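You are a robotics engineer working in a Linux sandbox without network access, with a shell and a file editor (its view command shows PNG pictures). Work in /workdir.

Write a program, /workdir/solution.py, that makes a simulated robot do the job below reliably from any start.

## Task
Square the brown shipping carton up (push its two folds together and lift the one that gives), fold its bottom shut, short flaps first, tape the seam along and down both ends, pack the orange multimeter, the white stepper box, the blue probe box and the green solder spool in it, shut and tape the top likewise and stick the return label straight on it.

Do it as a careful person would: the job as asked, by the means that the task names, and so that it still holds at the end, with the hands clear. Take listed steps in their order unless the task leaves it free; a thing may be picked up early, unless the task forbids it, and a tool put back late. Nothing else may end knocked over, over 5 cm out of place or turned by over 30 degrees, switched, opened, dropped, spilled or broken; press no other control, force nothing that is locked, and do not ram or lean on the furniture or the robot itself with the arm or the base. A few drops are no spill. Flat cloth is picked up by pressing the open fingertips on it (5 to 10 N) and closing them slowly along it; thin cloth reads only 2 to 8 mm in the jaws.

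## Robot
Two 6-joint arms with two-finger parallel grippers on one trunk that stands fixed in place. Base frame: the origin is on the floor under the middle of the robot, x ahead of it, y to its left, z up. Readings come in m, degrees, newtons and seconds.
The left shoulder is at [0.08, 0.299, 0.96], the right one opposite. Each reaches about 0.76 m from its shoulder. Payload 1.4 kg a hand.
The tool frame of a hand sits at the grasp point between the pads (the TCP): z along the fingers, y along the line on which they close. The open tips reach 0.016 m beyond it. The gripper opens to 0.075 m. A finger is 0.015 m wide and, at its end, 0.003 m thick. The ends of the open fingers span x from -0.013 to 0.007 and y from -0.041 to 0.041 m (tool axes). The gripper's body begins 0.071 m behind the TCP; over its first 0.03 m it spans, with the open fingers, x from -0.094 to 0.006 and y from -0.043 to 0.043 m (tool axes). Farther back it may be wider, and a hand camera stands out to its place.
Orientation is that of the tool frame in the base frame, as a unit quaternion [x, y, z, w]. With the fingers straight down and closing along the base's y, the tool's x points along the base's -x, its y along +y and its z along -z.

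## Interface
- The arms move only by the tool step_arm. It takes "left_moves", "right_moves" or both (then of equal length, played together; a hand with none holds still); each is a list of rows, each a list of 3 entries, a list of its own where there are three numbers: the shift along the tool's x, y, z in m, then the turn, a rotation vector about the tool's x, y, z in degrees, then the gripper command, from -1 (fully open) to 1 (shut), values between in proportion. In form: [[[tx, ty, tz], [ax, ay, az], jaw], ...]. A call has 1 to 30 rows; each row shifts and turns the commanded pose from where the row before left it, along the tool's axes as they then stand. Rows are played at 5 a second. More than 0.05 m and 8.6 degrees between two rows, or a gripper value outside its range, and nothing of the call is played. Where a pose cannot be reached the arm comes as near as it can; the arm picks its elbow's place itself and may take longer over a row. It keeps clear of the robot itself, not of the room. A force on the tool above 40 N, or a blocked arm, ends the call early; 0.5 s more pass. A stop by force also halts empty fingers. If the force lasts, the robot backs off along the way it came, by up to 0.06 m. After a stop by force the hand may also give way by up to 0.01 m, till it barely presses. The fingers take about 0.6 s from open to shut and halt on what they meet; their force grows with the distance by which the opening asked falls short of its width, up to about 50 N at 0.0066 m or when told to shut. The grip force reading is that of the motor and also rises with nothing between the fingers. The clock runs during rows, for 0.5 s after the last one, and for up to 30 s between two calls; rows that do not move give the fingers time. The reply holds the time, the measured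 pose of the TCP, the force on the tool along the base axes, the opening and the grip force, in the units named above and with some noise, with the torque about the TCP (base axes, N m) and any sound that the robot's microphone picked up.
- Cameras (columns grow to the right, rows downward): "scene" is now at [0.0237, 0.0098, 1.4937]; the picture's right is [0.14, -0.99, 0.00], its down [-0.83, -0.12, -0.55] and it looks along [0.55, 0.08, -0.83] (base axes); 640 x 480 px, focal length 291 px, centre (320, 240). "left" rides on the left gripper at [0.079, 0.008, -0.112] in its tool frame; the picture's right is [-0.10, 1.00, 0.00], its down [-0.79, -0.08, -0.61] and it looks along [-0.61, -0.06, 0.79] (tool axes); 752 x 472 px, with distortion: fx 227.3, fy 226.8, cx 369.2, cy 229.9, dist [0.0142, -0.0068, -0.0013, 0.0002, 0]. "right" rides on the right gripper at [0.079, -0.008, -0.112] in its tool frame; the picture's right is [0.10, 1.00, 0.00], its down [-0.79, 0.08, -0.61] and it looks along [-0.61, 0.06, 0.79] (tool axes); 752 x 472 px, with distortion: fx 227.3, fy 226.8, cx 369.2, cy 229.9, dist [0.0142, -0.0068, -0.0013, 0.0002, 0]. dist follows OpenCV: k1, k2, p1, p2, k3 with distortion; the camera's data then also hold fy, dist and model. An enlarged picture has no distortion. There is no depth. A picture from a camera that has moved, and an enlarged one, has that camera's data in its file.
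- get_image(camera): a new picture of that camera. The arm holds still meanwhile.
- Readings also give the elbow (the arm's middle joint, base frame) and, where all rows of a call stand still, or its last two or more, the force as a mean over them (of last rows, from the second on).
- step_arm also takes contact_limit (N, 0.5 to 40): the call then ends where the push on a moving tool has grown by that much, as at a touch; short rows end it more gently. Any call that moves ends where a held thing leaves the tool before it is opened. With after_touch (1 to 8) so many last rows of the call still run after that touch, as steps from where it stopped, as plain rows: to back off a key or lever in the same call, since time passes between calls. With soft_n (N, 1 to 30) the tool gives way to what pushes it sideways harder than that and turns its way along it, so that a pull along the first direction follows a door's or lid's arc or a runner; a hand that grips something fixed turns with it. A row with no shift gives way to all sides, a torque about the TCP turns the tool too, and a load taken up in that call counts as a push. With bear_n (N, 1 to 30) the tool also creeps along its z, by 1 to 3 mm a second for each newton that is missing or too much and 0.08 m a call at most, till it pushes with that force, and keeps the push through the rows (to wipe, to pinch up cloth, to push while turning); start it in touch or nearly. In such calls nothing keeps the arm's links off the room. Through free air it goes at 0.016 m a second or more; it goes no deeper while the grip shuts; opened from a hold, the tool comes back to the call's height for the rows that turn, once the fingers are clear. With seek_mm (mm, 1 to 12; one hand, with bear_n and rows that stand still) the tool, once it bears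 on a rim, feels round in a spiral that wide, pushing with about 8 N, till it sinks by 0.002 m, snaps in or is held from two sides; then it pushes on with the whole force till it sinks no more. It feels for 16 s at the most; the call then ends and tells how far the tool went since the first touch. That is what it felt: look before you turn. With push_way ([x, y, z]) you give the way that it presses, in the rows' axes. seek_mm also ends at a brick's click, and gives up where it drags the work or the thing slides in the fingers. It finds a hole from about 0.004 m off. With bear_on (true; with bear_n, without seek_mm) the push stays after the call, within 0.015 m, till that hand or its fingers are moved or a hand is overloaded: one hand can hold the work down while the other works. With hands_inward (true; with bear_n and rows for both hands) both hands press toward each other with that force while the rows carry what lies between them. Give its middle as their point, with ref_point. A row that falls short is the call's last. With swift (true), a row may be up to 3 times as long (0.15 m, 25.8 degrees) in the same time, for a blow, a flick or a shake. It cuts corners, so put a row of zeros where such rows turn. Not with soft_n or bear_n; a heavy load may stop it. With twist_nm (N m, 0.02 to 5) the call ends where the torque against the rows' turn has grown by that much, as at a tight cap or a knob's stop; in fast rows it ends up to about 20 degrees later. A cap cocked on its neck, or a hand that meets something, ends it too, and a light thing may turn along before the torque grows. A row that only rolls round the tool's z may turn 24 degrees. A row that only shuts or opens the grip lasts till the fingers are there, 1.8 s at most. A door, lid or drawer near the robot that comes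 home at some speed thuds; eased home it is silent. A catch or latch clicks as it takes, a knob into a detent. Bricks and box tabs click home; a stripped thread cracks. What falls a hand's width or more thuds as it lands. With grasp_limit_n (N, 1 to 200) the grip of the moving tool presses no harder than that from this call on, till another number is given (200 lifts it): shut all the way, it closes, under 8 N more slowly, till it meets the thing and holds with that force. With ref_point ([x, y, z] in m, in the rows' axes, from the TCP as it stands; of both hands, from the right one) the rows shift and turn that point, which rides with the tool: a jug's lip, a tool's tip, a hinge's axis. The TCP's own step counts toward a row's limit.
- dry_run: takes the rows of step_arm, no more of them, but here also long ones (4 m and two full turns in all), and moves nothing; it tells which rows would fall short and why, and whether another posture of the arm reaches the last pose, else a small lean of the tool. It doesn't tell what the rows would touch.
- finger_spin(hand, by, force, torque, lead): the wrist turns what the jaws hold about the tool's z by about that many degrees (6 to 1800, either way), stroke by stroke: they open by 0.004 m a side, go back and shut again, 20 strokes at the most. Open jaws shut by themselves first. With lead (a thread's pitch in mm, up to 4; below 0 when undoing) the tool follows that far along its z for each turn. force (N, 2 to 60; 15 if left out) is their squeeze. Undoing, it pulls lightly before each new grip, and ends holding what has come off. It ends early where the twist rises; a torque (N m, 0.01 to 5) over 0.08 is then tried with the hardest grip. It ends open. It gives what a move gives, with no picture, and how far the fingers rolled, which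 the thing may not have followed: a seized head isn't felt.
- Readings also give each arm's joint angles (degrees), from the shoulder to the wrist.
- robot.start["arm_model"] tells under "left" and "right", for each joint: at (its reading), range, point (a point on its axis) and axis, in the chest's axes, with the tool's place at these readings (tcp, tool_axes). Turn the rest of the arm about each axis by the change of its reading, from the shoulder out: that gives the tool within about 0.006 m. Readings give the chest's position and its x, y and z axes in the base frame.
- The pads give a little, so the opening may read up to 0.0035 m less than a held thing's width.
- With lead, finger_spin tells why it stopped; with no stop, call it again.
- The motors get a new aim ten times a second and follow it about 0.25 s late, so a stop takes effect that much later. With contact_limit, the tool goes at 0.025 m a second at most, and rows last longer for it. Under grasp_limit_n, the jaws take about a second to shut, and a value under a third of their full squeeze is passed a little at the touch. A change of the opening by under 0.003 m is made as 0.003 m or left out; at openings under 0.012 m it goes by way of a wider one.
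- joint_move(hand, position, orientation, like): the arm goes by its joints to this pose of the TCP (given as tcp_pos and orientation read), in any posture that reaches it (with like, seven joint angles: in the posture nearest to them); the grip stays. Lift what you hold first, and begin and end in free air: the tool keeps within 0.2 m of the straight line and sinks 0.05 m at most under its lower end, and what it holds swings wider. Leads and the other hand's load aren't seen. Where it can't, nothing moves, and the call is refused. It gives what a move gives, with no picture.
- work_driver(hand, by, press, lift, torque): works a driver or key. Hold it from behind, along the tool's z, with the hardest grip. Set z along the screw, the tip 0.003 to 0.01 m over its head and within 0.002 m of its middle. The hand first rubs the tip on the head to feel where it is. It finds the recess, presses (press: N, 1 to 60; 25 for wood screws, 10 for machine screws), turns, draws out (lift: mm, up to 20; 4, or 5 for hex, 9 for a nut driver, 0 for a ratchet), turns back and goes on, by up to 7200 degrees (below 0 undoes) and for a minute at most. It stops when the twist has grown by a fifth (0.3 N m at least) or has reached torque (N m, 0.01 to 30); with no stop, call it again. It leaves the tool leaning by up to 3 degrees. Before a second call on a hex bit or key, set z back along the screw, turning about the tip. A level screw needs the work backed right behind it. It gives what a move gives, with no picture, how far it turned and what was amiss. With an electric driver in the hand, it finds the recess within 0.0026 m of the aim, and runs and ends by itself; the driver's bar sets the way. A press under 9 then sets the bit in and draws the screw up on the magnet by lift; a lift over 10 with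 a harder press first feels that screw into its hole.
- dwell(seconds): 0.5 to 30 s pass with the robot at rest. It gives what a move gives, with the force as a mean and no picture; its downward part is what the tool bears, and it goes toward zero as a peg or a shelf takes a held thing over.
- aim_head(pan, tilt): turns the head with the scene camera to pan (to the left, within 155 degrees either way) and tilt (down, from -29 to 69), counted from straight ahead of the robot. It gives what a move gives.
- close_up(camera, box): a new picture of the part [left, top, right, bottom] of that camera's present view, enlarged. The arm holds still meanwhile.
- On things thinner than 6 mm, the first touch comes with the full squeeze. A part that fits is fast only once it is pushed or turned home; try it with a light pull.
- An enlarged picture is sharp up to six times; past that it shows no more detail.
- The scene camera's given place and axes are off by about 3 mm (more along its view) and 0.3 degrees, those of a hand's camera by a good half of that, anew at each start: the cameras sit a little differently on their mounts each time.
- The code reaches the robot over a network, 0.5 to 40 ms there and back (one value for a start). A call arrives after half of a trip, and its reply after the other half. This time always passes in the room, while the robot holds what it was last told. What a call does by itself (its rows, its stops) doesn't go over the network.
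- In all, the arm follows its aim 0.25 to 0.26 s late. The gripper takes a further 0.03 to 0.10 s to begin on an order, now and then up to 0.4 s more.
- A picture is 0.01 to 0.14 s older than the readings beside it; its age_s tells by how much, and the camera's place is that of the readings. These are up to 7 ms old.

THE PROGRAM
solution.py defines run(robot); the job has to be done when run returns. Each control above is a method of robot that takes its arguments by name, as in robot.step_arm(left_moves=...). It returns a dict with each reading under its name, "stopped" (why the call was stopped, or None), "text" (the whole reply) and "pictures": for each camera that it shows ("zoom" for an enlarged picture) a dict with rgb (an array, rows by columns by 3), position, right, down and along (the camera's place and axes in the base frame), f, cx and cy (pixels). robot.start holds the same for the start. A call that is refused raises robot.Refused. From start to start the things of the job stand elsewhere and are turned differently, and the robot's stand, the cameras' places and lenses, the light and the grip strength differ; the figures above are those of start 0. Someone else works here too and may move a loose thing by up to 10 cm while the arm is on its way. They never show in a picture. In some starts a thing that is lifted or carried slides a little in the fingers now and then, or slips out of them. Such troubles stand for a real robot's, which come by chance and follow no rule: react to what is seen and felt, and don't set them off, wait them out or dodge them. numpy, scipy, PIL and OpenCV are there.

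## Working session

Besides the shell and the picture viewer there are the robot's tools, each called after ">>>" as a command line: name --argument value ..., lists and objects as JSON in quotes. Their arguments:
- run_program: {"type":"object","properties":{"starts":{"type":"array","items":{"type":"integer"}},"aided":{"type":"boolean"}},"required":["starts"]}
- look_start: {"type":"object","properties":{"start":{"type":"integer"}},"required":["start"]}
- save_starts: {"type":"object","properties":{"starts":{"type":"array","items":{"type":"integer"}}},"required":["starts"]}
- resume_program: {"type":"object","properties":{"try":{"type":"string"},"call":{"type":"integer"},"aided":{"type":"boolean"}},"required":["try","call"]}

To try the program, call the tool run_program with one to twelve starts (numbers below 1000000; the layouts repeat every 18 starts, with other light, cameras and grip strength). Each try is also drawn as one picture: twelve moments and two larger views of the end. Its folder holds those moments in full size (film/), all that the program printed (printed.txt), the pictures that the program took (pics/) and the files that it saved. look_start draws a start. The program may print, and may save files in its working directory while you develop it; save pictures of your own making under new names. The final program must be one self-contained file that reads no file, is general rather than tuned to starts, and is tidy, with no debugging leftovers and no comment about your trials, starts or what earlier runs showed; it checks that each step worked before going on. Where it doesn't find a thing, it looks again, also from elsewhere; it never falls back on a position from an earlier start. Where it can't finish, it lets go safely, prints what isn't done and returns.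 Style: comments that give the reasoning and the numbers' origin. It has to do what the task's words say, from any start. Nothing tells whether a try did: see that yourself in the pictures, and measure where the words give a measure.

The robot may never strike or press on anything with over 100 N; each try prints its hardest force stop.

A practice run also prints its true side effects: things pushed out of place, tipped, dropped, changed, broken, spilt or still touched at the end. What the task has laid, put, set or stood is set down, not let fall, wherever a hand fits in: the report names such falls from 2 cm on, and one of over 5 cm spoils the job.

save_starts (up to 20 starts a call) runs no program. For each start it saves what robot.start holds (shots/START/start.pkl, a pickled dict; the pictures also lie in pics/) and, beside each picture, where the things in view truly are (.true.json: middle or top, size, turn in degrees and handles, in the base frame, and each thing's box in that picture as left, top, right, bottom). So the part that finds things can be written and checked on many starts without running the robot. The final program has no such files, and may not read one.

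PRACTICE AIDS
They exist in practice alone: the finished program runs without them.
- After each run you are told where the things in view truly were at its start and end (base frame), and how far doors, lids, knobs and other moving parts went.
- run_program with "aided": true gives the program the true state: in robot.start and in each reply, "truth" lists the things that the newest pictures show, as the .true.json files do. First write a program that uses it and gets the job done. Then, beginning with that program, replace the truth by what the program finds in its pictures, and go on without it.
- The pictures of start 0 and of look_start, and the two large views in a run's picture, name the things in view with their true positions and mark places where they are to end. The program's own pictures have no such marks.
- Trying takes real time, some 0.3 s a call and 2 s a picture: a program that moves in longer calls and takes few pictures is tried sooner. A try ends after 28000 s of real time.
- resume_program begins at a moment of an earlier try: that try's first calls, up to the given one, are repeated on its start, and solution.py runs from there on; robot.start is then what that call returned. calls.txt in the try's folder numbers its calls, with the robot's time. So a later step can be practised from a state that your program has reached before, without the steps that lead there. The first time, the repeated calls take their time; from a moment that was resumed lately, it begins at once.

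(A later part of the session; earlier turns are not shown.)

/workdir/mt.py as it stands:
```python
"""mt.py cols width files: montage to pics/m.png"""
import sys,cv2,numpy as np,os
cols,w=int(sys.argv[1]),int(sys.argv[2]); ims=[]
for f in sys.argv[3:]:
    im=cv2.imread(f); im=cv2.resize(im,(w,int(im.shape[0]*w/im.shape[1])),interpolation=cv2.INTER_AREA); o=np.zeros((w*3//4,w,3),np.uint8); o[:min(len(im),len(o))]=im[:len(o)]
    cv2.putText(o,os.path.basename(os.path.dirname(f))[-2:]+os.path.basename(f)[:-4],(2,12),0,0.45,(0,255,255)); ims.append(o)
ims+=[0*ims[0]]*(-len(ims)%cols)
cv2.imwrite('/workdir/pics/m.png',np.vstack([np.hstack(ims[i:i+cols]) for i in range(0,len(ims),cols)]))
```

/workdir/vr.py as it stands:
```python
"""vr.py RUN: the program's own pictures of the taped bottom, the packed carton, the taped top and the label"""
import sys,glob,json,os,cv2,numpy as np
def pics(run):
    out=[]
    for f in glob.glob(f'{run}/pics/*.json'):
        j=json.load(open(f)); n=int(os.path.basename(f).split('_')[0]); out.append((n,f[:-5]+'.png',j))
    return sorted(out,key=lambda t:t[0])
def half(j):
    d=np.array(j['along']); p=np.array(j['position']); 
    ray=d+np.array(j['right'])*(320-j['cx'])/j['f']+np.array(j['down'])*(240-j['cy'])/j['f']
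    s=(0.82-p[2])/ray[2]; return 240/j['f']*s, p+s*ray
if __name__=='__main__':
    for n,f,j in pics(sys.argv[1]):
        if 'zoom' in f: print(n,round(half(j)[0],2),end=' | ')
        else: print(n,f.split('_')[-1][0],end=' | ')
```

>>> run_program --starts '[59,60,61,62,63,64]'

```text
start 59: the program ran to its end; ended at 734 s after 366 calls; force stops 0; side effects: none; picture: runs/156_start59/film.png
truly, at the start (base frame, m): brown shipping carton middle [0.34, 0.013, 0.742], turned -86.0 degrees; orange multimeter middle [0.475, 0.228, 0.755], turned -163.0 degrees; brown shipping carton inside top [0.301, 0.01, 0.818], turned -86.0 degrees; white stepper box middle [0.349, 0.25, 0.759], turned -44.0 degrees; blue probe box middle [0.374, 0.361, 0.752], turned 50.0 degrees; green solder spool middle [0.411, -0.458, 0.754], turned -84.0 degrees; return label middle [0.584, 0.27, 0.815], turned -96.0 degrees; white sleeve middle [0.349, 0.564, 0.762], turned 90.0 degrees; white sleeve middle [0.349, 0.538, 0.762], turned 90.0 degrees; white sleeve middle [0.349, 0.512, 0.762], turned 90.0 degrees; white sleeve middle [0.349, 0.486, 0.762], turned 90.0 degrees; brown shipping carton front bottom flap middle [0.256, 0.007, 0.742], turned to 0.0 degrees (shut 90.0, open 0.0); red thumb nut middle [0.308, 0.634, 0.746], turned -90.0 degrees; ball castor middle [0.394, 0.525, 0.765], turned -90.0 degrees; brown shipping carton left bottom flap middle [0.258, 0.042, 0.748], turned to 0.0 degrees (shut 90.0, open 0.0); brown shipping carton back bottom flap middle [0.267, -0.143, 0.751], turned to 0.0 degrees (shut 90.0, open 0.0)
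truly, at the end (base frame, m): brown shipping carton middle [0.382, -0.172, 0.861], turned -24.0 degrees; orange multimeter middle [0.475, 0.228, 0.755], turned -163.0 degrees; brown shipping carton inside top [0.414, -0.102, 0.901], turned -24.0 degrees; white stepper box middle [0.349, 0.25, 0.759], turned -44.0 degrees; blue probe box middle [0.374, 0.361, 0.752], turned 50.0 degrees; green solder spool middle [0.411, -0.458, 0.754], turned -84.0 degrees; return label middle [0.584, 0.27, 0.815], turned -96.0 degrees; white sleeve middle [0.349, 0.564, 0.762], turned 90.0 degrees; white sleeve middle [0.349, 0.538, 0.762], turned 90.0 degrees; white sleeve middle [0.349, 0.512, 0.762], turned 90.0 degrees; white sleeve middle [0.349, 0.486, 0.762], turned 90.0 degrees; red thumb nut middle [0.308, 0.634, 0.746], turned -90.0 degrees; ball castor middle [0.394, 0.525, 0.765], turned -90.0 degrees; digit tube middle [0.407, -0.619, 0.778], turned -82.0 degrees; blue tape gun middle [0.312, -0.42, 0.769], turned 52.0 degrees; red thumb nut middle [0.359, 0.634, 0.746], turned -90.0 degrees
truly, parts that move: brown shipping carton front bottom flap turns from 90 (shut) to 0 (open) degrees: 0 at the start, -10.5 to 5.2 on the way, 0.9 at the end; brown shipping carton left bottom flap turns from 90 (shut) to 0 (open) degrees: 0 at the start, 0 to 128.7 on the way, 82.2 at the end; brown shipping carton back bottom flap turns from 90 (shut) to 0 (open) degrees: 0 at the start, -13.7 to 70.8 on the way, 33.1 at the end; brown shipping carton left wall turns from 90 (shut) to 0 (open) degrees: 2 at the start, 2 to 135 on the way, 88.1 at the end; brown shipping carton back wall turns from 90 (shut) to 0 (open) degrees: 178 at the start, 45 to 178 on the way, 91.9 at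 the end; brown shipping carton front top flap turns from 90 (shut) to 0 (open) degrees: 0 at the start, -0.1 to 2.2 on the way, 1 at the end; brown shipping carton left top flap turns from 90 (shut) to 0 (open) degrees: 0 at the start, 0 to 0 on the way, 0 at the end; brown shipping carton back top flap turns from 90 (shut) to 0 (open) degrees: 0 at the start, -9.5 to 2.1 on the way, -1.4 at the end
could not crease the bottom's long flaps: the far flap has not gone down
could not crease the bottom's long flaps: the far flap has not gone down
could not crease the bottom's long flaps: the hands cannot clasp the carton
could not crease the bottom's long flaps: the hands cannot clasp the carton
stopped because the hands cannot clasp the carton; not done: crease the bottom's long flaps; tape the bottom; tip the carton over; stand the carton on its bottom; pack the multimeter; pack the stepper box; pack the probe box; pack the spool; fold the top's short flaps; crease the top's long flaps; tape the top; lay the label on; press the label down; put the tape gun back

start 60: the program ran to its end; ended at 2204 s after 1017 calls; force stops 0; side effects: none; picture: runs/156_start60/film.png
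truly, at the start (base frame, m): brown shipping carton middle [0.487, 0.075, 0.742], turned -90.0 degrees; orange multimeter middle [0.468, 0.266, 0.755], turned 180.0 degrees; brown shipping carton inside top [0.447, 0.075, 0.818], turned -90.0 degrees; white stepper box middle [0.345, 0.412, 0.759], turned -2.0 degrees; blue probe box middle [0.33, 0.307, 0.752], turned -10.0 degrees; green solder spool middle [0.534, -0.452, 0.754], turned 135.0 degrees; return label middle [0.597, 0.31, 0.815], turned -90.0 degrees; brown shipping carton left bottom flap middle [0.407, 0.11, 0.748], turned to 0.0 degrees (shut 90.0, open 0.0); brown shipping carton front bottom flap middle [0.403, 0.075, 0.742], turned to 0.0 degrees (shut 90.0, open 0.0); brown shipping carton left wall middle [0.487, 0.11, 0.748], turned to 2.0 degrees (shut 90.0, open 0.0); digit tube middle [0.457, -0.569, 0.778], turned -82.0 degrees; brown shipping carton left top flap middle [0.567, 0.11, 0.748], turned to 0.0 degrees (shut 90.0, open 0.0); digit tube middle [0.457, -0.615, 0.778], turned -104.0 degrees; digit tube middle [0.509, -0.569, 0.778], turned -95.0 degrees; blue tape gun middle [0.511, -0.311, 0.769], turned 10.0 degrees; label feeder middle [0.623, 0.31, 0.777], turned -90.0 degrees
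truly, at the end (base frame, m): brown shipping carton middle [0.485, 0.036, 0.787], turned -36.0 degrees; blue probe box middle [0.514, -0.03, 0.759], turned -127.0 degrees; return label middle [0.461, -0.006, 0.835], turned -126.0 degrees; white sleeve middle [0.399, 0.562, 0.762], turned 90.0 degrees; white sleeve middle [0.399, 0.536, 0.762], turned 90.0 degrees; white sleeve middle [0.399, 0.588, 0.762], turned 90.0 degrees; white sleeve middle [0.399, 0.614, 0.762], turned 90.0 degrees; digit tube middle [0.457, -0.569, 0.778], turned -82.0 degrees; digit tube middle [0.457, -0.615, 0.778], turned -104.0 degrees; red thumb nut middle [0.358, 0.684, 0.746], turned -90.0 degrees; ball castor middle [0.444, 0.575, 0.765], turned -90.0 degrees; digit tube middle [0.457, -0.661, 0.778], turned -65.0 degrees; red thumb nut middle [0.409, 0.684, 0.746], turned -90.0 degrees; red thumb nut middle [0.358, 0.74, 0.746], turned -90.0 degrees; digit tube middle [0.509, -0.569, 0.778], turned -95.0 degrees; digit tube middle [0.509, -0.615, 0.778], turned -78.0 degrees
truly, parts that move: brown shipping carton left bottom flap turns from 90 (shut) to 0 (open) degrees: 0 at the start, 0 to 129.6 on the way, 89.7 at the end; brown shipping carton front bottom flap turns from 90 (shut) to 0 (open) degrees: 0 at the start, -10.3 to 90.3 on the way, 90 at the end; brown shipping carton left wall turns from 90 (shut) to 0 (open) degrees: 2 at the start, 2 to 135 on the way, 87.4 at the end; brown shipping carton left top flap turns from 90 (shut) to 0 (open) degrees: 0 at the start, 0 to 116.2 on the way, 89.8 at the end; brown shipping carton front top flap turns from 90 (shut) to 0 (open) degrees: 0 at the start, -9 to 90.3 on the way, 90.1 at the end; brown shipping carton back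 wall turns from 90 (shut) to 0 (open) degrees: 178 at the start, 45 to 178 on the way, 92.6 at the end; brown shipping carton back bottom flap turns from 90 (shut) to 0 (open) degrees: 0 at the start, -8.4 to 90.3 on the way, 90 at the end; brown shipping carton right bottom flap turns from 90 (shut) to 0 (open) degrees: -0 at the start, -0 to 128.5 on the way, 89.7 at the end
could not square the carton up: the carton has not opened
the label is 0.1 degrees off the seam
done

start 61: the program ran to its end; ended at 2121 s after 985 calls; force stops 0; side effects: none; picture: runs/156_start61/film.png
truly, at the start (base frame, m): brown shipping carton middle [0.437, 0.075, 0.742], turned -90.0 degrees; orange multimeter middle [0.376, 0.244, 0.755], turned 78.0 degrees; brown shipping carton inside top [0.397, 0.075, 0.818], turned -90.0 degrees; white stepper box middle [0.372, 0.457, 0.759], turned 54.0 degrees; blue probe box middle [0.339, 0.369, 0.752], turned 60.0 degrees; green solder spool middle [0.449, -0.453, 0.754], turned -12.0 degrees; return label middle [0.547, 0.31, 0.815], turned -90.0 degrees; brown shipping carton back bottom flap middle [0.353, -0.075, 0.751], turned to 0.0 degrees (shut 90.0, open 0.0); brown shipping carton front bottom flap middle [0.353, 0.075, 0.742], turned to 0.0 degrees (shut 90.0, open 0.0); brown shipping carton back wall middle [0.437, -0.075, 0.751], turned to 178.0 degrees (shut 90.0, open 0.0); brown shipping carton left bottom flap middle [0.357, 0.11, 0.748], turned to 0.0 degrees (shut 90.0, open 0.0); brown shipping carton left wall middle [0.437, 0.11, 0.748], turned to 2.0 degrees (shut 90.0, open 0.0); brown shipping carton back top flap middle [0.521, -0.075, 0.751], turned to 0.0 degrees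 (shut 90.0, open 0.0); white sleeve middle [0.349, 0.536, 0.762], turned 90.0 degrees; label feeder middle [0.573, 0.31, 0.777], turned -90.0 degrees; brown shipping carton front top flap middle [0.521, 0.075, 0.742], turned to 0.0 degrees (shut 90.0, open 0.0)
truly, at the end (base frame, m): blue probe box middle [0.517, -0.035, 0.759], turned -131.0 degrees; return label middle [0.458, -0.014, 0.835], turned -129.0 degrees; white sleeve middle [0.349, 0.562, 0.762], turned 90.0 degrees; white sleeve middle [0.349, 0.536, 0.762], turned 90.0 degrees; white sleeve middle [0.349, 0.588, 0.762], turned 90.0 degrees; white sleeve middle [0.349, 0.614, 0.762], turned 90.0 degrees; digit tube middle [0.407, -0.569, 0.778], turned -82.0 degrees; digit tube middle [0.407, -0.615, 0.778], turned -104.0 degrees; ball castor middle [0.394, 0.575, 0.765], turned -90.0 degrees; digit tube middle [0.407, -0.661, 0.778], turned -65.0 degrees; red thumb nut middle [0.308, 0.684, 0.746], turned -90.0 degrees; digit tube middle [0.459, -0.569, 0.778], turned -95.0 degrees; red thumb nut middle [0.359, 0.684, 0.746], turned -90.0 degrees; digit tube middle [0.459, -0.615, 0.778], turned -78.0 degrees; lithium cell middle [0.438, 0.575, 0.759], turned -90.0 degrees; red thumb nut middle [0.308, 0.74, 0.746], turned -90.0 degrees
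truly, parts that move: brown shipping carton back bottom flap turns from 90 (shut) to 0 (open) degrees: 0 at the start, -13.7 to 90.3 on the way, 90 at the end; brown shipping carton front bottom flap turns from 90 (shut) to 0 (open) degrees: 0 at the start, -7.1 to 90.3 on the way, 90 at the end; brown shipping carton back wall turns from 90 (shut) to 0 (open) degrees: 178 at the start, 45 to 178 on the way, 92.6 at the end; brown shipping carton left bottom flap turns from 90 (shut) to 0 (open) degrees: 0 at the start, 0 to 129.1 on the way, 89.7 at the end; brown shipping carton left wall turns from 90 (shut) to 0 (open) degrees: 2 at the start, 2 to 135 on the way, 87.4 at the end; brown shipping carton back top flap turns from 90 (shut) to 0 (open) degrees: 0 at the start, -2.5 to 90.3 on the way, 90 at the end; brown shipping carton front top flap turns from 90 (shut) to 0 (open) degrees: 0 at the start, -8.2 to 90.3 on the way, 90.1 at the end; brown shipping carton left top flap turns from 90 (shut) to 0 (open) degrees: 0 at the start, 0 to 115 on the way, 89.8 at the end
the label is 1.2 degrees off the seam
done

start 62: the program ran to its end; ended at 2176 s after 1001 calls; force stops 0; side effects: none; picture: runs/156_start62/film.png
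truly, at the start (base frame, m): brown shipping carton middle [0.397, 0.103, 0.742], turned -91.0 degrees; orange multimeter middle [0.434, 0.44, 0.755], turned 166.0 degrees; brown shipping carton inside top [0.357, 0.103, 0.818], turned -91.0 degrees; white stepper box middle [0.338, 0.399, 0.759], turned -118.0 degrees; blue probe box middle [0.316, 0.287, 0.752], turned 146.0 degrees; green solder spool middle [0.39, -0.402, 0.754], turned -159.0 degrees; return label middle [0.546, 0.382, 0.815], turned -109.0 degrees; digit tube middle [0.407, -0.519, 0.778], turned -82.0 degrees; digit tube middle [0.459, -0.519, 0.778], turned -95.0 degrees; digit tube middle [0.407, -0.565, 0.778], turned -104.0 degrees; blue tape gun middle [0.452, -0.249, 0.769], turned -5.0 degrees; digit tube middle [0.459, -0.565, 0.778], turned -78.0 degrees; tube rack middle [0.433, -0.565, 0.748], turned -90.0 degrees; brown shipping carton left bottom flap middle [0.318, 0.139, 0.748], turned to 0.0 degrees (shut 90.0, open 0.0); digit tube middle [0.407, -0.611, 0.778], turned -65.0 degrees; brown shipping carton left wall middle [0.398, 0.138, 0.748], turned to 2.0 degrees (shut 90.0, open 0.0)
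truly, at the end (base frame, m): brown shipping carton middle [0.492, 0.03, 0.787], turned -36.0 degrees; blue probe box middle [0.522, -0.04, 0.759], turned 53.0 degrees; return label middle [0.464, -0.015, 0.835], turned -127.0 degrees; digit tube middle [0.407, -0.565, 0.778], turned -104.0 degrees; white sleeve middle [0.349, 0.586, 0.762], turned 90.0 degrees; digit tube middle [0.407, -0.519, 0.778], turned -82.0 degrees; digit tube middle [0.407, -0.611, 0.778], turned -65.0 degrees; white sleeve middle [0.349, 0.612, 0.762], turned 90.0 degrees; white sleeve middle [0.349, 0.638, 0.762], turned 90.0 degrees; white sleeve middle [0.349, 0.664, 0.762], turned 90.0 degrees; ball castor middle [0.394, 0.625, 0.765], turned -90.0 degrees; digit tube middle [0.459, -0.565, 0.778], turned -78.0 degrees; digit tube middle [0.459, -0.519, 0.778], turned -95.0 degrees; digit tube middle [0.459, -0.611, 0.778], turned -118.0 degrees; tube rack middle [0.433, -0.565, 0.748], turned -90.0 degrees; red thumb nut middle [0.308, 0.734, 0.746], turned -90.0 degrees
truly, parts that move: brown shipping carton left bottom flap turns from 90 (shut) to 0 (open) degrees: 0 at the start, 0 to 128.8 on the way, 89.7 at the end; brown shipping carton left wall turns from 90 (shut) to 0 (open) degrees: 2 at the start, 2 to 135 on the way, 87.4 at the end; brown shipping carton left top flap turns from 90 (shut) to 0 (open) degrees: 0 at the start, 0 to 115.2 on the way, 89.8 at the end; brown shipping carton front top flap turns from 90 (shut) to 0 (open) degrees: 0 at the start, -9.5 to 90.3 on the way, 90.1 at the end; brown shipping carton front bottom flap turns from 90 (shut) to 0 (open) degrees: 0 at the start, -6.5 to 90.3 on the way, 90 at the end; brown shipping carton back top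 flap turns from 90 (shut) to 0 (open) degrees: 0 at the start, -2.9 to 90.3 on the way, 90 at the end; brown shipping carton back wall turns from 90 (shut) to 0 (open) degrees: 178 at the start, 45 to 178 on the way, 92.6 at the end; brown shipping carton back bottom flap turns from 90 (shut) to 0 (open) degrees: 0 at the start, -14.1 to 90.3 on the way, 90 at the end
the label is 0.9 degrees off the seam
done

start 63: the program ran to its end; ended at 2198 s after 1032 calls; force stops 0; side effects: none; picture: runs/156_start63/film.png
truly, at the start (base frame, m): brown shipping carton middle [0.466, 0.131, 0.742], turned -87.0 degrees; orange multimeter middle [0.481, 0.316, 0.755], turned -129.0 degrees; brown shipping carton inside top [0.426, 0.129, 0.818], turned -87.0 degrees; white stepper box middle [0.38, 0.458, 0.759], turned 117.0 degrees; blue probe box middle [0.481, 0.451, 0.752], turned -137.0 degrees; green solder spool middle [0.48, -0.396, 0.754], turned -18.0 degrees; return label middle [0.604, 0.394, 0.815], turned -100.0 degrees; brown shipping carton back bottom flap middle [0.389, -0.023, 0.751], turned to 0.0 degrees (shut 90.0, open 0.0); white sleeve middle [0.399, 0.612, 0.762], turned 90.0 degrees; white sleeve middle [0.399, 0.638, 0.762], turned 90.0 degrees; white sleeve middle [0.399, 0.586, 0.762], turned 90.0 degrees; white sleeve middle [0.399, 0.664, 0.762], turned 90.0 degrees; red thumb nut middle [0.358, 0.734, 0.746], turned -90.0 degrees; brown shipping carton back wall middle [0.473, -0.019, 0.751], turned to 178.0 degrees (shut 90.0, open 0.0); brown shipping carton front bottom flap middle [0.382, 0.127, 0.742], turned to 0.0 degrees (shut 90.0, open 0.0); ball castor middle [0.444, 0.625, 0.765], turned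 -90.0 degrees
truly, at the end (base frame, m): blue probe box middle [0.515, -0.036, 0.759], turned 52.0 degrees; return label middle [0.459, -0.014, 0.835], turned -126.0 degrees; white sleeve middle [0.399, 0.586, 0.762], turned 90.0 degrees; white sleeve middle [0.399, 0.612, 0.762], turned 90.0 degrees; digit tube middle [0.457, -0.565, 0.778], turned -104.0 degrees; white sleeve middle [0.399, 0.638, 0.762], turned 90.0 degrees; digit tube middle [0.457, -0.519, 0.778], turned -82.0 degrees; digit tube middle [0.457, -0.611, 0.778], turned -65.0 degrees; white sleeve middle [0.399, 0.664, 0.762], turned 90.0 degrees; ball castor middle [0.444, 0.625, 0.765], turned -90.0 degrees; red thumb nut middle [0.358, 0.734, 0.746], turned -90.0 degrees; digit tube middle [0.509, -0.565, 0.778], turned -78.0 degrees; digit tube middle [0.509, -0.519, 0.778], turned -95.0 degrees; digit tube middle [0.509, -0.611, 0.778], turned -118.0 degrees; tube rack middle [0.483, -0.565, 0.748], turned -90.0 degrees; red thumb nut middle [0.409, 0.734, 0.746], turned -90.0 degrees
truly, parts that move: brown shipping carton back bottom flap turns from 90 (shut) to 0 (open) degrees: 0 at the start, -9.4 to 90.3 on the way, 90 at the end; brown shipping carton back wall turns from 90 (shut) to 0 (open) degrees: 178 at the start, 45 to 178 on the way, 91.8 at the end; brown shipping carton front bottom flap turns from 90 (shut) to 0 (open) degrees: 0 at the start, -8.5 to 90.3 on the way, 90 at the end; brown shipping carton left bottom flap turns from 90 (shut) to 0 (open) degrees: 0 at the start, 0 to 128.8 on the way, 89.7 at the end; brown shipping carton left wall turns from 90 (shut) to 0 (open) degrees: 2 at the start, 2 to 135 on the way, 88.2 at the end; brown shipping carton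 back top flap turns from 90 (shut) to 0 (open) degrees: 0 at the start, -3.1 to 90.3 on the way, 90 at the end; brown shipping carton left top flap turns from 90 (shut) to 0 (open) degrees: 0 at the start, 0 to 113.6 on the way, 89.8 at the end; brown shipping carton front top flap turns from 90 (shut) to 0 (open) degrees: 0 at the start, -9.3 to 90.3 on the way, 90.1 at the end
the label is 0.6 degrees off the seam
done

start 64: the program ran to its end; ended at 2181 s after 1016 calls; force stops 0; side effects: none; picture: runs/156_start64/film.png
truly, at the start (base frame, m): brown shipping carton middle [0.515, 0.057, 0.742], turned -89.0 degrees; orange multimeter middle [0.525, 0.256, 0.755], turned -66.0 degrees; brown shipping carton inside top [0.476, 0.056, 0.818], turned -89.0 degrees; white stepper box middle [0.449, 0.359, 0.759], turned -94.0 degrees; blue probe box middle [0.55, 0.421, 0.752], turned -175.0 degrees; green solder spool middle [0.468, -0.459, 0.754], turned -151.0 degrees; return label middle [0.671, 0.334, 0.815], turned -60.0 degrees; digit tube middle [0.507, -0.569, 0.778], turned -82.0 degrees; white sleeve middle [0.449, 0.588, 0.762], turned 90.0 degrees; white sleeve middle [0.449, 0.562, 0.762], turned 90.0 degrees; white sleeve middle [0.449, 0.614, 0.762], turned 90.0 degrees; white sleeve middle [0.449, 0.536, 0.762], turned 90.0 degrees; red thumb nut middle [0.408, 0.684, 0.746], turned -90.0 degrees; digit tube middle [0.507, -0.615, 0.778], turned -104.0 degrees; ball castor middle [0.494, 0.575, 0.765], turned -90.0 degrees; red thumb nut middle [0.408, 0.74, 0.746], turned -90.0 degrees
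truly, at the end (base frame, m): blue probe box middle [0.541, -0.04, 0.759], turned -127.0 degrees; return label middle [0.482, -0.016, 0.835], turned -126.0 degrees; white sleeve middle [0.449, 0.536, 0.762], turned 90.0 degrees; white sleeve middle [0.449, 0.588, 0.762], turned 90.0 degrees; white sleeve middle [0.449, 0.614, 0.762], turned 90.0 degrees; red thumb nut middle [0.408, 0.684, 0.746], turned -90.0 degrees; digit tube middle [0.507, -0.569, 0.778], turned -82.0 degrees; digit tube middle [0.507, -0.615, 0.778], turned -104.0 degrees; ball castor middle [0.494, 0.575, 0.765], turned -90.0 degrees; digit tube middle [0.507, -0.661, 0.778], turned -65.0 degrees; red thumb nut middle [0.408, 0.74, 0.746], turned -90.0 degrees; red thumb nut middle [0.459, 0.684, 0.746], turned -90.0 degrees; digit tube middle [0.559, -0.569, 0.778], turned -95.0 degrees; digit tube middle [0.559, -0.615, 0.778], turned -78.0 degrees; lithium cell middle [0.538, 0.575, 0.759], turned -90.0 degrees; red thumb nut middle [0.459, 0.74, 0.746], turned -90.0 degrees
truly, parts that move: brown shipping carton left bottom flap turns from 90 (shut) to 0 (open) degrees: 0 at the start, 0 to 127.7 on the way, 89.7 at the end; brown shipping carton left wall turns from 90 (shut) to 0 (open) degrees: 2 at the start, 2 to 135 on the way, 87.4 at the end; brown shipping carton front bottom flap turns from 90 (shut) to 0 (open) degrees: 0 at the start, -9.8 to 90.3 on the way, 90 at the end; brown shipping carton left top flap turns from 90 (shut) to 0 (open) degrees: 0 at the start, 0 to 113.6 on the way, 89.8 at the end; brown shipping carton front top flap turns from 90 (shut) to 0 (open) degrees: 0 at the start, -6.1 to 90.3 on the way, 90.1 at the end; brown shipping carton back bottom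 flap turns from 90 (shut) to 0 (open) degrees: 0 at the start, -9.9 to 90.3 on the way, 90 at the end; brown shipping carton back wall turns from 90 (shut) to 0 (open) degrees: 178 at the start, 45 to 178 on the way, 92.6 at the end; brown shipping carton right bottom flap turns from 90 (shut) to 0 (open) degrees: -0 at the start, -0 to 130 on the way, 89.7 at the end
the label is 0.8 degrees off the seam
done
```

View /workdir/runs/156_start59/film.png

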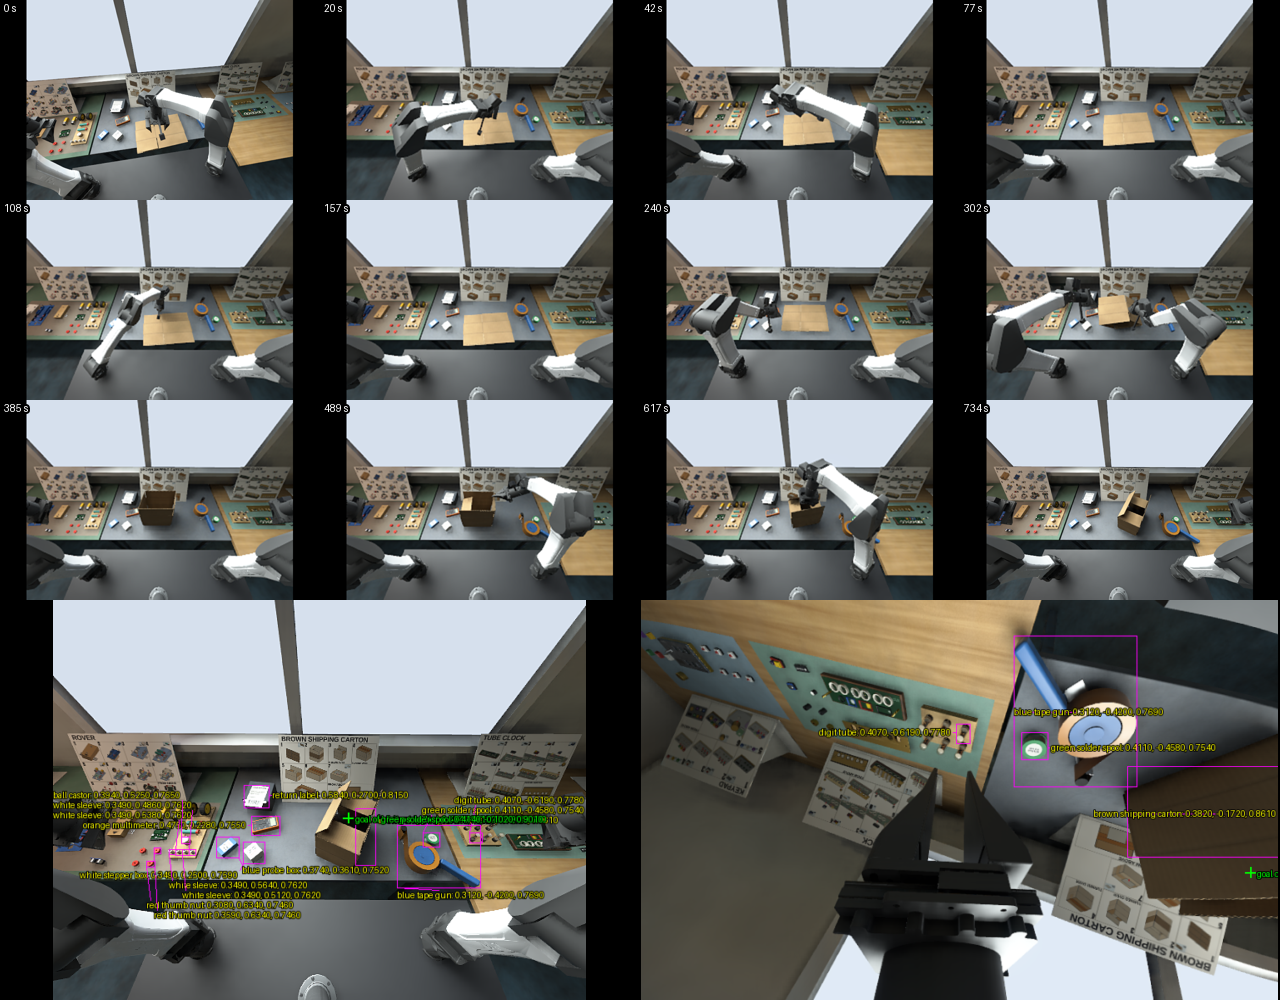

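```bash
cd /workdir && cat src/flaps.py && python3 vr.py runs/156_start59 | tail -30
```

```text
from shape import *

# ---- Folding the flaps -----------------------------------------------------------------------------------------------


def crease_force(name, angle):
    """What a fingertip 0.06 m from the hinge has to push with; a crease is stiffest just before it breaks."""
    if name in ("far", "near"):
        return np.interp(angle, (0, 15, 30, 60, 90), (0, 7, 8, 5, 6))
    return 4.2 * min(1, angle / 12)


def push_flap(rig, hand, name, finger, angles, forces=None):
    """Take a flap through these angles with a fingertip, while the other hand pushes back as hard."""
    box, holder = rig.world["carton"], other(hand)
    forces = [crease_force(name, a) for a in angles] if forces is None else forces
    # The push stays flatter than the flap's normal, so that friction never drags the fingertip down to the hinge.
    slopes = np.interp(angles, (0, 30, 60, 90, 180), (-5, 8, 45, 90, 180))
    pushes = np.array([-force * box.flap(name, slope)[:3, :3] @ OUT[name] for slope, force in zip(slopes, forces)])
    bearing = rig.arm[holder].push * UP
    rig.move({hand: [finger(box, a) for a in angles], holder: [rig.goal(holder)] * len(angles)}, speed=0.008,
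             push={hand: pushes, holder: bearing - pushes * (1, 1, 0)})


def come_to_flap(rig, hand, finger, angle, width):
    """Bring the fingertip to just outside a flap that stands at this angle."""
    box = hover(rig, lambda box: {hand: (shifted(finger(box, angle, 0.03), 0.04 * UP), width)})
    rig.reach({hand: finger(box, angle, 0.022)})
    rig.move({hand: finger(box, angle, 0.008)}, speed=0.008)


def far_corner(box, angle=0.0):
    """The left hand on the left corner of the far flap, low enough to stay out of the right hand's way."""
    return leaning(box.flap("far", angle), box.on_flap("far", angle, 0.035, 0, 0.082), 62)


def crease_short(rig, hand):
    """Bend the short flap on this hand's side well into the carton; it springs back by half. A push from the side
    would shear the tube, so the fingers' slanted edges bear down on the flap's top edge and roll on it."""
    contact = vec(-0.021, 0, 0.002)

    def fingers(box, angle):
        lean = np.interp(angle, (20, 60, 90, 128), (62, 47, 27, 0))
        return leaning(box.T, box.on_flap(hand, angle, FLAP, CARD / 2), SIDE[hand] * lean, 0, 90 + 105 * SIDE[hand], contact)

    def bend(angles, down, inward):
        pushes = [box.way(0, -SIDE[hand] * side, -force) for force, side in zip(down, inward)]
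        rig.move({hand: [fingers(box, angle) for angle in angles]}, speed=0.006, turn=4, push={hand: pushes})

    box = hover(rig, lambda box: {hand: (shifted(fingers(box, 0), 0.04 * UP), 0.0)})
    rig.arm[hand].push_at = contact
    rig.reach({hand: shifted(fingers(box, 0), 0.008 * UP)})
    bend((0, 0, 0, 7, 15, 22, 30), (2, 4, 6, 7, 7, 6.5, 6), (0.5, 1, 1.5, 2, 2, 2, 1.5))
    bend((45, 60, 75, 90), (5, 4.5, 4, 4), (1, 0.7, 0.3, 0))
    # In the packed carton the fingertips would meet the things from 115 degrees on.
    deepest = 113 if box.under else 128
    bend((102, deepest, deepest), (4, 4, 4), (-0.3, -0.7, -0.7))
    bend((100, 80, 60), (1.5, 0, 0), (0, 0, 0))
    rig.move({hand: shifted(rig.goal(hand), box.way(0, 0.02 * SIDE[hand], 0.06))})
    note(rig, **{hand: deepest / 2})
    park(rig, hand)
    need(getattr(see_carton(rig, "skew", otherwise=box), hand) > 45, "the %s short flap has not stayed bent" % hand)


def shut_short_flaps(rig):
    """Crease both short flaps, press them down and trap them under the far long flap."""
    if see_carton(rig, "skew").far > 20:
        return
    for hand in HANDS:
        if getattr(rig.world["carton"], hand) < 45:
            crease_short(rig, hand)
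    pinch(rig, "left", far_corner, (0, 0.05, 0.03))
    slide(rig, "left", work_place(rig, -0.015, -0.01, 10.0))

    def bridge(box, z):
        # The fingers' slanted edges, laid level, span the gap between the two flaps.
        return leaning(box.T, apply(box.T, (-0.027, 0.056, z)), -40, own=vec(-0.008, 0, 0.016))

    see_carton(rig, "skew")
    box = hover(rig, lambda box: {"right": (bridge(box, 0.11), 0.0)})
    rig.arm["right"].push_at = vec(-0.05, 0, -0.02)
    rig.reach({"right": bridge(box, 0.05)})
    rig.move({"right": [bridge(box, -0.008)] * 3}, speed=0.008, push={"right": -6 * UP})
    if rig.miss("right")[2] > 0.008:
        rig.press({"right": -9 * UP})
    need(rig.miss("right")[2] < 0.012, "the short flaps have not gone down")
    rig.press({"left": -5 * UP}, 2)
    rig.move({"left": [far_corner(box, a) for a in (8, 15, 22, 30, 30, 40, 50)]}, speed=0.008, turn=4)
    rig.move({"right": [bridge(box, 0.02), shifted(bridge(box, 0.13), box.way(-0.015))]}, speed=0.012, push={"right": NO_PUSH})
    note(rig, far=50.0, left=85.0, right=85.0)
    park(rig, "right")
    # From 72 degrees the far flap springs back to about 35, which still holds the short ones.
    rig.move({"left": [far_corner(box, a) for a in (58, 65, 72, 72)]}, speed=0.008, turn=4)
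    rig.move({"left": [far_corner(box, a) for a in (60, 48, 36)]}, speed=0.01, push={"left": NO_PUSH})
    let_go(rig, "left", box.way(0, 0.05, 0.02), 0.02)
    note(rig, far=35.0)
    park(rig, "left")
    need(see_carton(rig, "far").far > 20, "the far flap has not stayed bent")


def lies_shut(rig, name):
    """Whether this long flap covers the gap between the short ones, where the carton's inside would look several
    times darker than the card beside it. If a hand hides the gap, nothing speaks against it."""
    box = rig.world["carton"]
    cam = look_at(rig, box.T[:3, 3], 0.12)
    free = in_view(rig, cam)
    gap, card = [cam.rgb[free & painted(cam, [(patch(box.T @ pose(0.036 * OUT[name] + y * LEFT), 0, 0.04, 0.03), 1)]), 0]
                 for y in (-0.012, -0.075)]
    return min(len(gap), len(card)) < 200 or np.median(gap) > 0.45 * np.median(card)


def shut_long_flaps(rig):
    """Turn the carton so that the seam suits the tape gun, and crease both long flaps flat."""
    box = see_carton(rig, "far", "near")
    upright = box.near < 20
    if upright:
        pinch(rig, "right", lambda box: leaning(box.flap("near", box.near), box.on_flap("near", box.near, 0.035), -7, 0, 180), (0, 0, 0.06))
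        box = slide(rig, "right", taping_place(rig))
    else:
        bring_back(rig, 0.025)
    inner_tip = vec(0, -0.039, 0.016)

    def left_finger(box, angle, off=0.004):
        # The fingertip keeps 0.02 m from the flap's edge until the push is straight down.
        reach = np.interp(angle, (60, 75, 90), (0.056, 0.058, 0.062))
        return leaning(box.T, box.on_flap("far", angle, reach, off, 0.035), 46, np.interp(angle, (0, 90), (10, 25)), 0, inner_tip)

    def right_finger(box, angle, off=0.005):
        return leaning(box.T, box.on_flap("near", angle, np.interp(angle, (0, 45, 90), (0.051, 0.058, 0.054)), off), -12, -45, -90)

    # The near flap jams on the short ones unless the far flap holds them right down.
    come_to_flap(rig, "left", left_finger, min(box.far, 40) - 5, MAX_OPENING)
    rig.arm["left"].push_at = inner_tip
    push_flap(rig, "left", "far", left_finger, (45, 60, 75, 90, 90), (1.5, 2.5, 4, 6, 6))
    # The outer finger comes up against the far wall, to take the push on the near flap.
    rig.press({"left": -10 * UP}, 2, jaws={"left": jaw_for(0.064)})
    need(abs(rig.miss("left")[2]) < 0.012, "the far flap has not gone down")
    note(rig, far=90.0, left=90.0, right=90.0)
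    if upright:
        let_go(rig, "right", 0.07 * UP)
    come_to_flap(rig, "right", right_finger, max(0, box.near - 5), 0.0)
    need(lies_shut(rig, "far"), "the far flap has sprung back")
    for angles in ((0, 7, 15), (22, 30), (45, 60), (75, 90, 90)):
        if angles[-1] > box.near:
            push_flap(rig, "right", "near", right_finger, np.maximum(angles, box.near - 5))
    box = note(rig, far=50.0, near=42.0)
    rig.move({"right": [right_finger(box, a) for a in (70, 50, 40)] + [right_finger(box, 40, 0.04)]}, speed=0.01, push={"right": NO_PUSH})
    rig.move({"left": shifted(rig.goal("left"), box.way(0.02, 0, 0.08))}, speed=0.01, push={"left": NO_PUSH}, may_stop=True)
    park(rig, *HANDS)
    need(see_carton(rig, "far", "near").near > 30, "the near flap has not stayed bent")
0 l | 0 s | 0 r | 4 s | 5 0.28 | 6 0.28 | 7 0.28 | 10 l | 13 l | 17 l | 20 l | 24 l | 27 l | 31 l | 34 l | 37 l | 41 l | 45 r | 49 r | 52 r | 56 r | 59 r | 63 r | 66 r | 69 r | 73 r | 76 r | 78 s | 79 0.25 | 80 0.25 | 81 0.25 | 87 0.25 | 88 0.25 | 89 0.25 | 90 0.25 | 91 0.25 | 93 0.25 | 94 0.25 | 95 0.25 | 96 0.25 | 98 0.25 | 99 0.25 | 100 0.25 | 101 0.25 | 102 0.25 | 103 0.25 | 104 0.25 | 105 0.25 | 107 0.25 | 108 0.25 | 109 0.25 | 110 0.25 | 111 0.25 | 112 0.25 | 141 0.25 | 142 0.25 | 143 0.17 | 144 0.27 | 145 0.17 | 151 0.24 | 165 0.17 | 169 0.24 | 197 0.18 | 199 0.19 | 214 0.19 | 215 0.25 | 216 0.25 | 217 0.19 | 221 0.26 | 238 0.2 | 239 0.25 | 240 0.25 | 248 0.24 | 253 r | 258 r | 272 0.25 | 273 0.25 | 274 0.2 | 276 0.28 | 288 0.2 | 291 0.28 | 304 0.2 | 306 0.28 | 315 0.2 | 316 0.21 | 319 0.28 | 338 0.21 | 339 0.25 | 340 0.25 | 341 0.21 | 345 0.28 | 354 0.2 | 355 0.32 | 356 0.2 | 358 0.28 | 374 0.25 | 375 0.25 | 376 0.21 | 377 0.32 | 378 0.2 | 379 0.21 | 380 0.32 | 381 0.2 | 383 0.28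 | 393 0.25 | 394 0.25 | 395 0.21 | 396 0.32 | 397 0.2 | 398 0.2 | 399 0.32 | 400 0.21 | 401 0.25 | 402 0.25 | 403 0.2 | 404 0.32 | 405 0.2 | 406 0.2 | 407 0.32 | 408 0.21 | 
```

```bash
cd /workdir && ls runs/156_start59/pics | grep -E "^(304|315|319|338|341|345|354|356|358|374|376|377)_" | grep png; sed -n '300,345p' runs/156_start59/calls.txt | cut -c1-200
```

```text
304_zoom.png
315_zoom.png
319_zoom.png
338_zoom.png
341_zoom.png
345_zoom.png
354_zoom.png
356_zoom.png
358_zoom.png
374_zoom.png
376_zoom.png
377_zoom.png
300 602.6 s close_up
301 602.7 s close_up
302 603.6 s close_up
303 604.0 s close_up
304 617.2 s step_arm
305 618.4 s step_arm
306 618.4 s close_up
307 620.3 s step_arm
308 621.4 s step_arm
309 623.4 s step_arm
310 624.3 s step_arm
311 628.8 s step_arm
312 630.0 s step_arm
313 631.1 s step_arm
314 632.2 s step_arm
315 632.2 s close_up
316 632.4 s close_up
317 633.0 s close_up
318 644.8 s step_arm
319 644.8 s close_up
320 646.3 s step_arm
321 647.2 s step_arm
322 650.4 s step_arm
323 651.3 s step_arm
324 652.4 s step_arm
325 654.6 s step_arm
326 655.7 s step_arm
327 657.0 s step_arm
328 659.4 s step_arm
329 670.6 s step_arm
330 671.3 s joint_move
331 684.0 s step_arm
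332 684.7 s joint_move
333 684.7 s close_up
334 685.6 s close_up
335 686.2 s close_up
336 686.7 s close_up
337 688.0 s close_up
338 688.7 s close_up
339 689.3 s close_up
340 690.7 s close_up
341 702.5 s step_arm
342 702.5 s close_up
343 704.1 s step_arm
344 705.0 s step_arm
345 708.0 s step_arm
```

```bash
cd /workdir && P=runs/156_start59/pics; python3 mt.py 4 380 $P/304_zoom.png $P/315_zoom.png $P/338_zoom.png $P/341_zoom.png $P/345_zoom.png $P/354_zoom.png $P/358_zoom.png $P/374_zoom.png && cat src/shape.py | sed -n 1,135p
```

```text
from find import *

# ---- Squaring, raising and turning the carton ------------------------------------------------------------------------


def note(rig, **changes):
    """Tell the world model what has just been done to the carton."""
    rig.world["carton"] = replace(rig.world["carton"], **changes)
    return rig.world["carton"]


def work_place(rig, ahead, left, yaw):
    return dict(x=rig.place[0] + ahead, y=rig.place[1] + left, yaw=yaw)


def taping_place(rig):
    """The seam points at the right arm's wrist here, so that the gun can follow it with its handle upright."""
    return work_place(rig, 0, 0, 55.0)


def tumble_place(rig):
    """Where the carton is turned over: far enough out for level hands, short of the leaflet."""
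    return dict(x=min(0.5, rig.world["leaflet"].x - 0.1), y=-0.02, yaw=0.0)


def between(box, place, share):
    return replace(box, **{key: getattr(box, key) + share * (value - getattr(box, key)) for key, value in place.items()})


def middle(box):
    return box.T @ pose(-WALL / 2 * UP)


def tumbled(box, pitch, depth, lift):
    """The middle of a carton that is pitched forwards and would, without the lift, just touch the table."""
    low = depth * abs(np.cos(np.radians(pitch))) + (HALF_W + CARD / 2) * abs(np.sin(np.radians(pitch)))
    return pose((box.x, box.y, TABLE + low + lift), rot(UP, box.yaw) @ rot(LEFT, pitch))


def hover(rig, plan):
    """Bring the hands to the poses and openings that plan(carton) gives. The carton may be moved meanwhile."""
    for _ in range(4):
        poses = plan(rig.world["carton"])
        for hand, (T, width) in poses.items():
            rig.arm[hand].push_at = TIP
            travel(rig, hand, T, jaw_for(width))
        if not carton_moved(rig):
            return rig.world["carton"]
        park(rig, *poses)
        see_carton(rig)
    raise Failed("the carton does not stay in its place")


def pinch(rig, hand, grasp, back, opening=0.04):
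    """Take a flap between the jaws at grasp(carton), coming in against back (in the carton's axes)."""
    box = hover(rig, lambda box: {hand: (shifted(grasp(box), box.way(*back)), opening)})
    rig.reach({hand: grasp(box)}, speed=0.015)
    need(0.0012 < rig.shut(hand) < 0.006, "the %s hand has missed its flap" % hand)
    return box


def let_go(rig, hand, back, opening=0.03):
    rig.press({hand: NO_PUSH}, 2)
    rig.open(hand, opening)
    draw_back(rig, hand, back, speed=0.02)


def lift_off(rig, hand, back):
    start = rig.goal(hand)
    rig.move({hand: [shifted(start, 0.003 * UP)] * 2}, push={hand: NO_PUSH})
    rig.move({hand: shifted(start, back)})


def slide(rig, hand, place):
    """Take the carton, held by a flap, across the table; 3 mm of lift keep its edges from catching."""
    box = rig.world["carton"]
    own = inv(box.T) @ rig.goal(hand)
    path = [between(box, place, share).T @ own for share in np.linspace(0, 1, 7)]
    rig.press({hand: NO_PUSH}, 2)
    rig.move({hand: [shifted(T, 0.003 * UP) for T in path] + path[-1:]}, speed=0.008, turn=3)
    rig.settle(hand)
    note(rig, **place)
    return see_carton(rig)


# Squaring. The left fingertips stand on the table against the left fold; the upper tip of the slightly open right
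# hand goes into the groove of the right fold, which is the one that can rise.
PRY_OPENING = 0.013
LEFT_FOLD = 0.1015  # from the middle of the wall that the carton lies on
SQUARE_ENOUGH = 22  # degrees of skew that the short flaps take out as they are folded in
FOLD_TIP = {"left": vec(0.005, -0.003, 0.016), "right": vec(0.005, PRY_OPENING / 2 + 0.003, 0.016)}


def seat(box):
    """A frame on the table under the middle of the wall that the carton lies on."""
    return pose((box.x, box.y, TABLE), rot(UP, box.yaw)) @ pose(-HALF_W * np.sin(np.radians(box.skew)) * LEFT)


def at_fold(S, hand, style, y, z):
    along, lean, tilt = style
    R = S[:3, :3] @ rot(AHEAD, -SIDE[hand] * lean) @ rot(LEFT, -tilt) @ axes(-UP, -AHEAD)
    return pose(apply(S, (along, y, z)) - R @ FOLD_TIP[hand], R)


def fold_arc(angle):
    """Where the right fingertip is (across, up) when the right wall has risen by this angle."""
    return vec(-0.108 - 0.15 * np.cos(np.radians(angle)), 0.0035 + 0.15 * np.sin(np.radians(angle)))


def fold_start(box, hand):
    """Where the fingertip meets its fold (across, up)."""
    return vec(LEFT_FOLD, 0.003) if hand == "left" else vec(-0.2615, 0.0095) if box.skew == FLAT else fold_arc(90 + box.skew)


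def room_to_make(rig, box):
    """The creases spring back by some 55 degrees, so they are bent as far past square. To have room for that, the
    carton first goes this far to the right, to the end of the patch that it lay on."""
    x, y, _ = apply(seat(box), HALF_W * np.sin(np.radians(56)) * LEFT)
    return 0.0 if box.skew != FLAT and apart(replace(box, x=x, y=y, skew=56.0), on_top(rig.world, "carton")) > 0.01 else 0.11


def fold_ways(rig, box, hand):
    """The hand's ways to work at its fold: the place along the fold, its outward lean and its forward tilt."""
    shift = vec(room_to_make(rig, box), 0)
    stations = [fold_start(box, hand) + (0.016 * SIDE[hand], 0)] + {
        "left": [vec(0.1, 0.003), vec(0.1, 0.015) - shift],
        "right": [fold_arc(max(45, 90 + box.skew)), fold_arc(90), fold_arc(90) - shift, fold_arc(146) - shift]}[hand]
    return [(200 * abs(along) + 0.4 * abs(lean - 30) + 0.1 * abs(tilt - 30), hand,
             [at_fold(seat(box), hand, (along, lean, tilt), *p) for p in stations], (along, lean, tilt))
            for along, lean, tilt in product((0, -0.02), (30, 23), (30, 20, 40, 48))]


def fold_styles(rig, box):
    styles = {hand: best_way(rig, fold_ways(rig, box, hand), PRY_OPENING, skip=("carton", "table")) for hand in HANDS}
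    need(all(styles.values()), "there is no room at the carton's folds")
```

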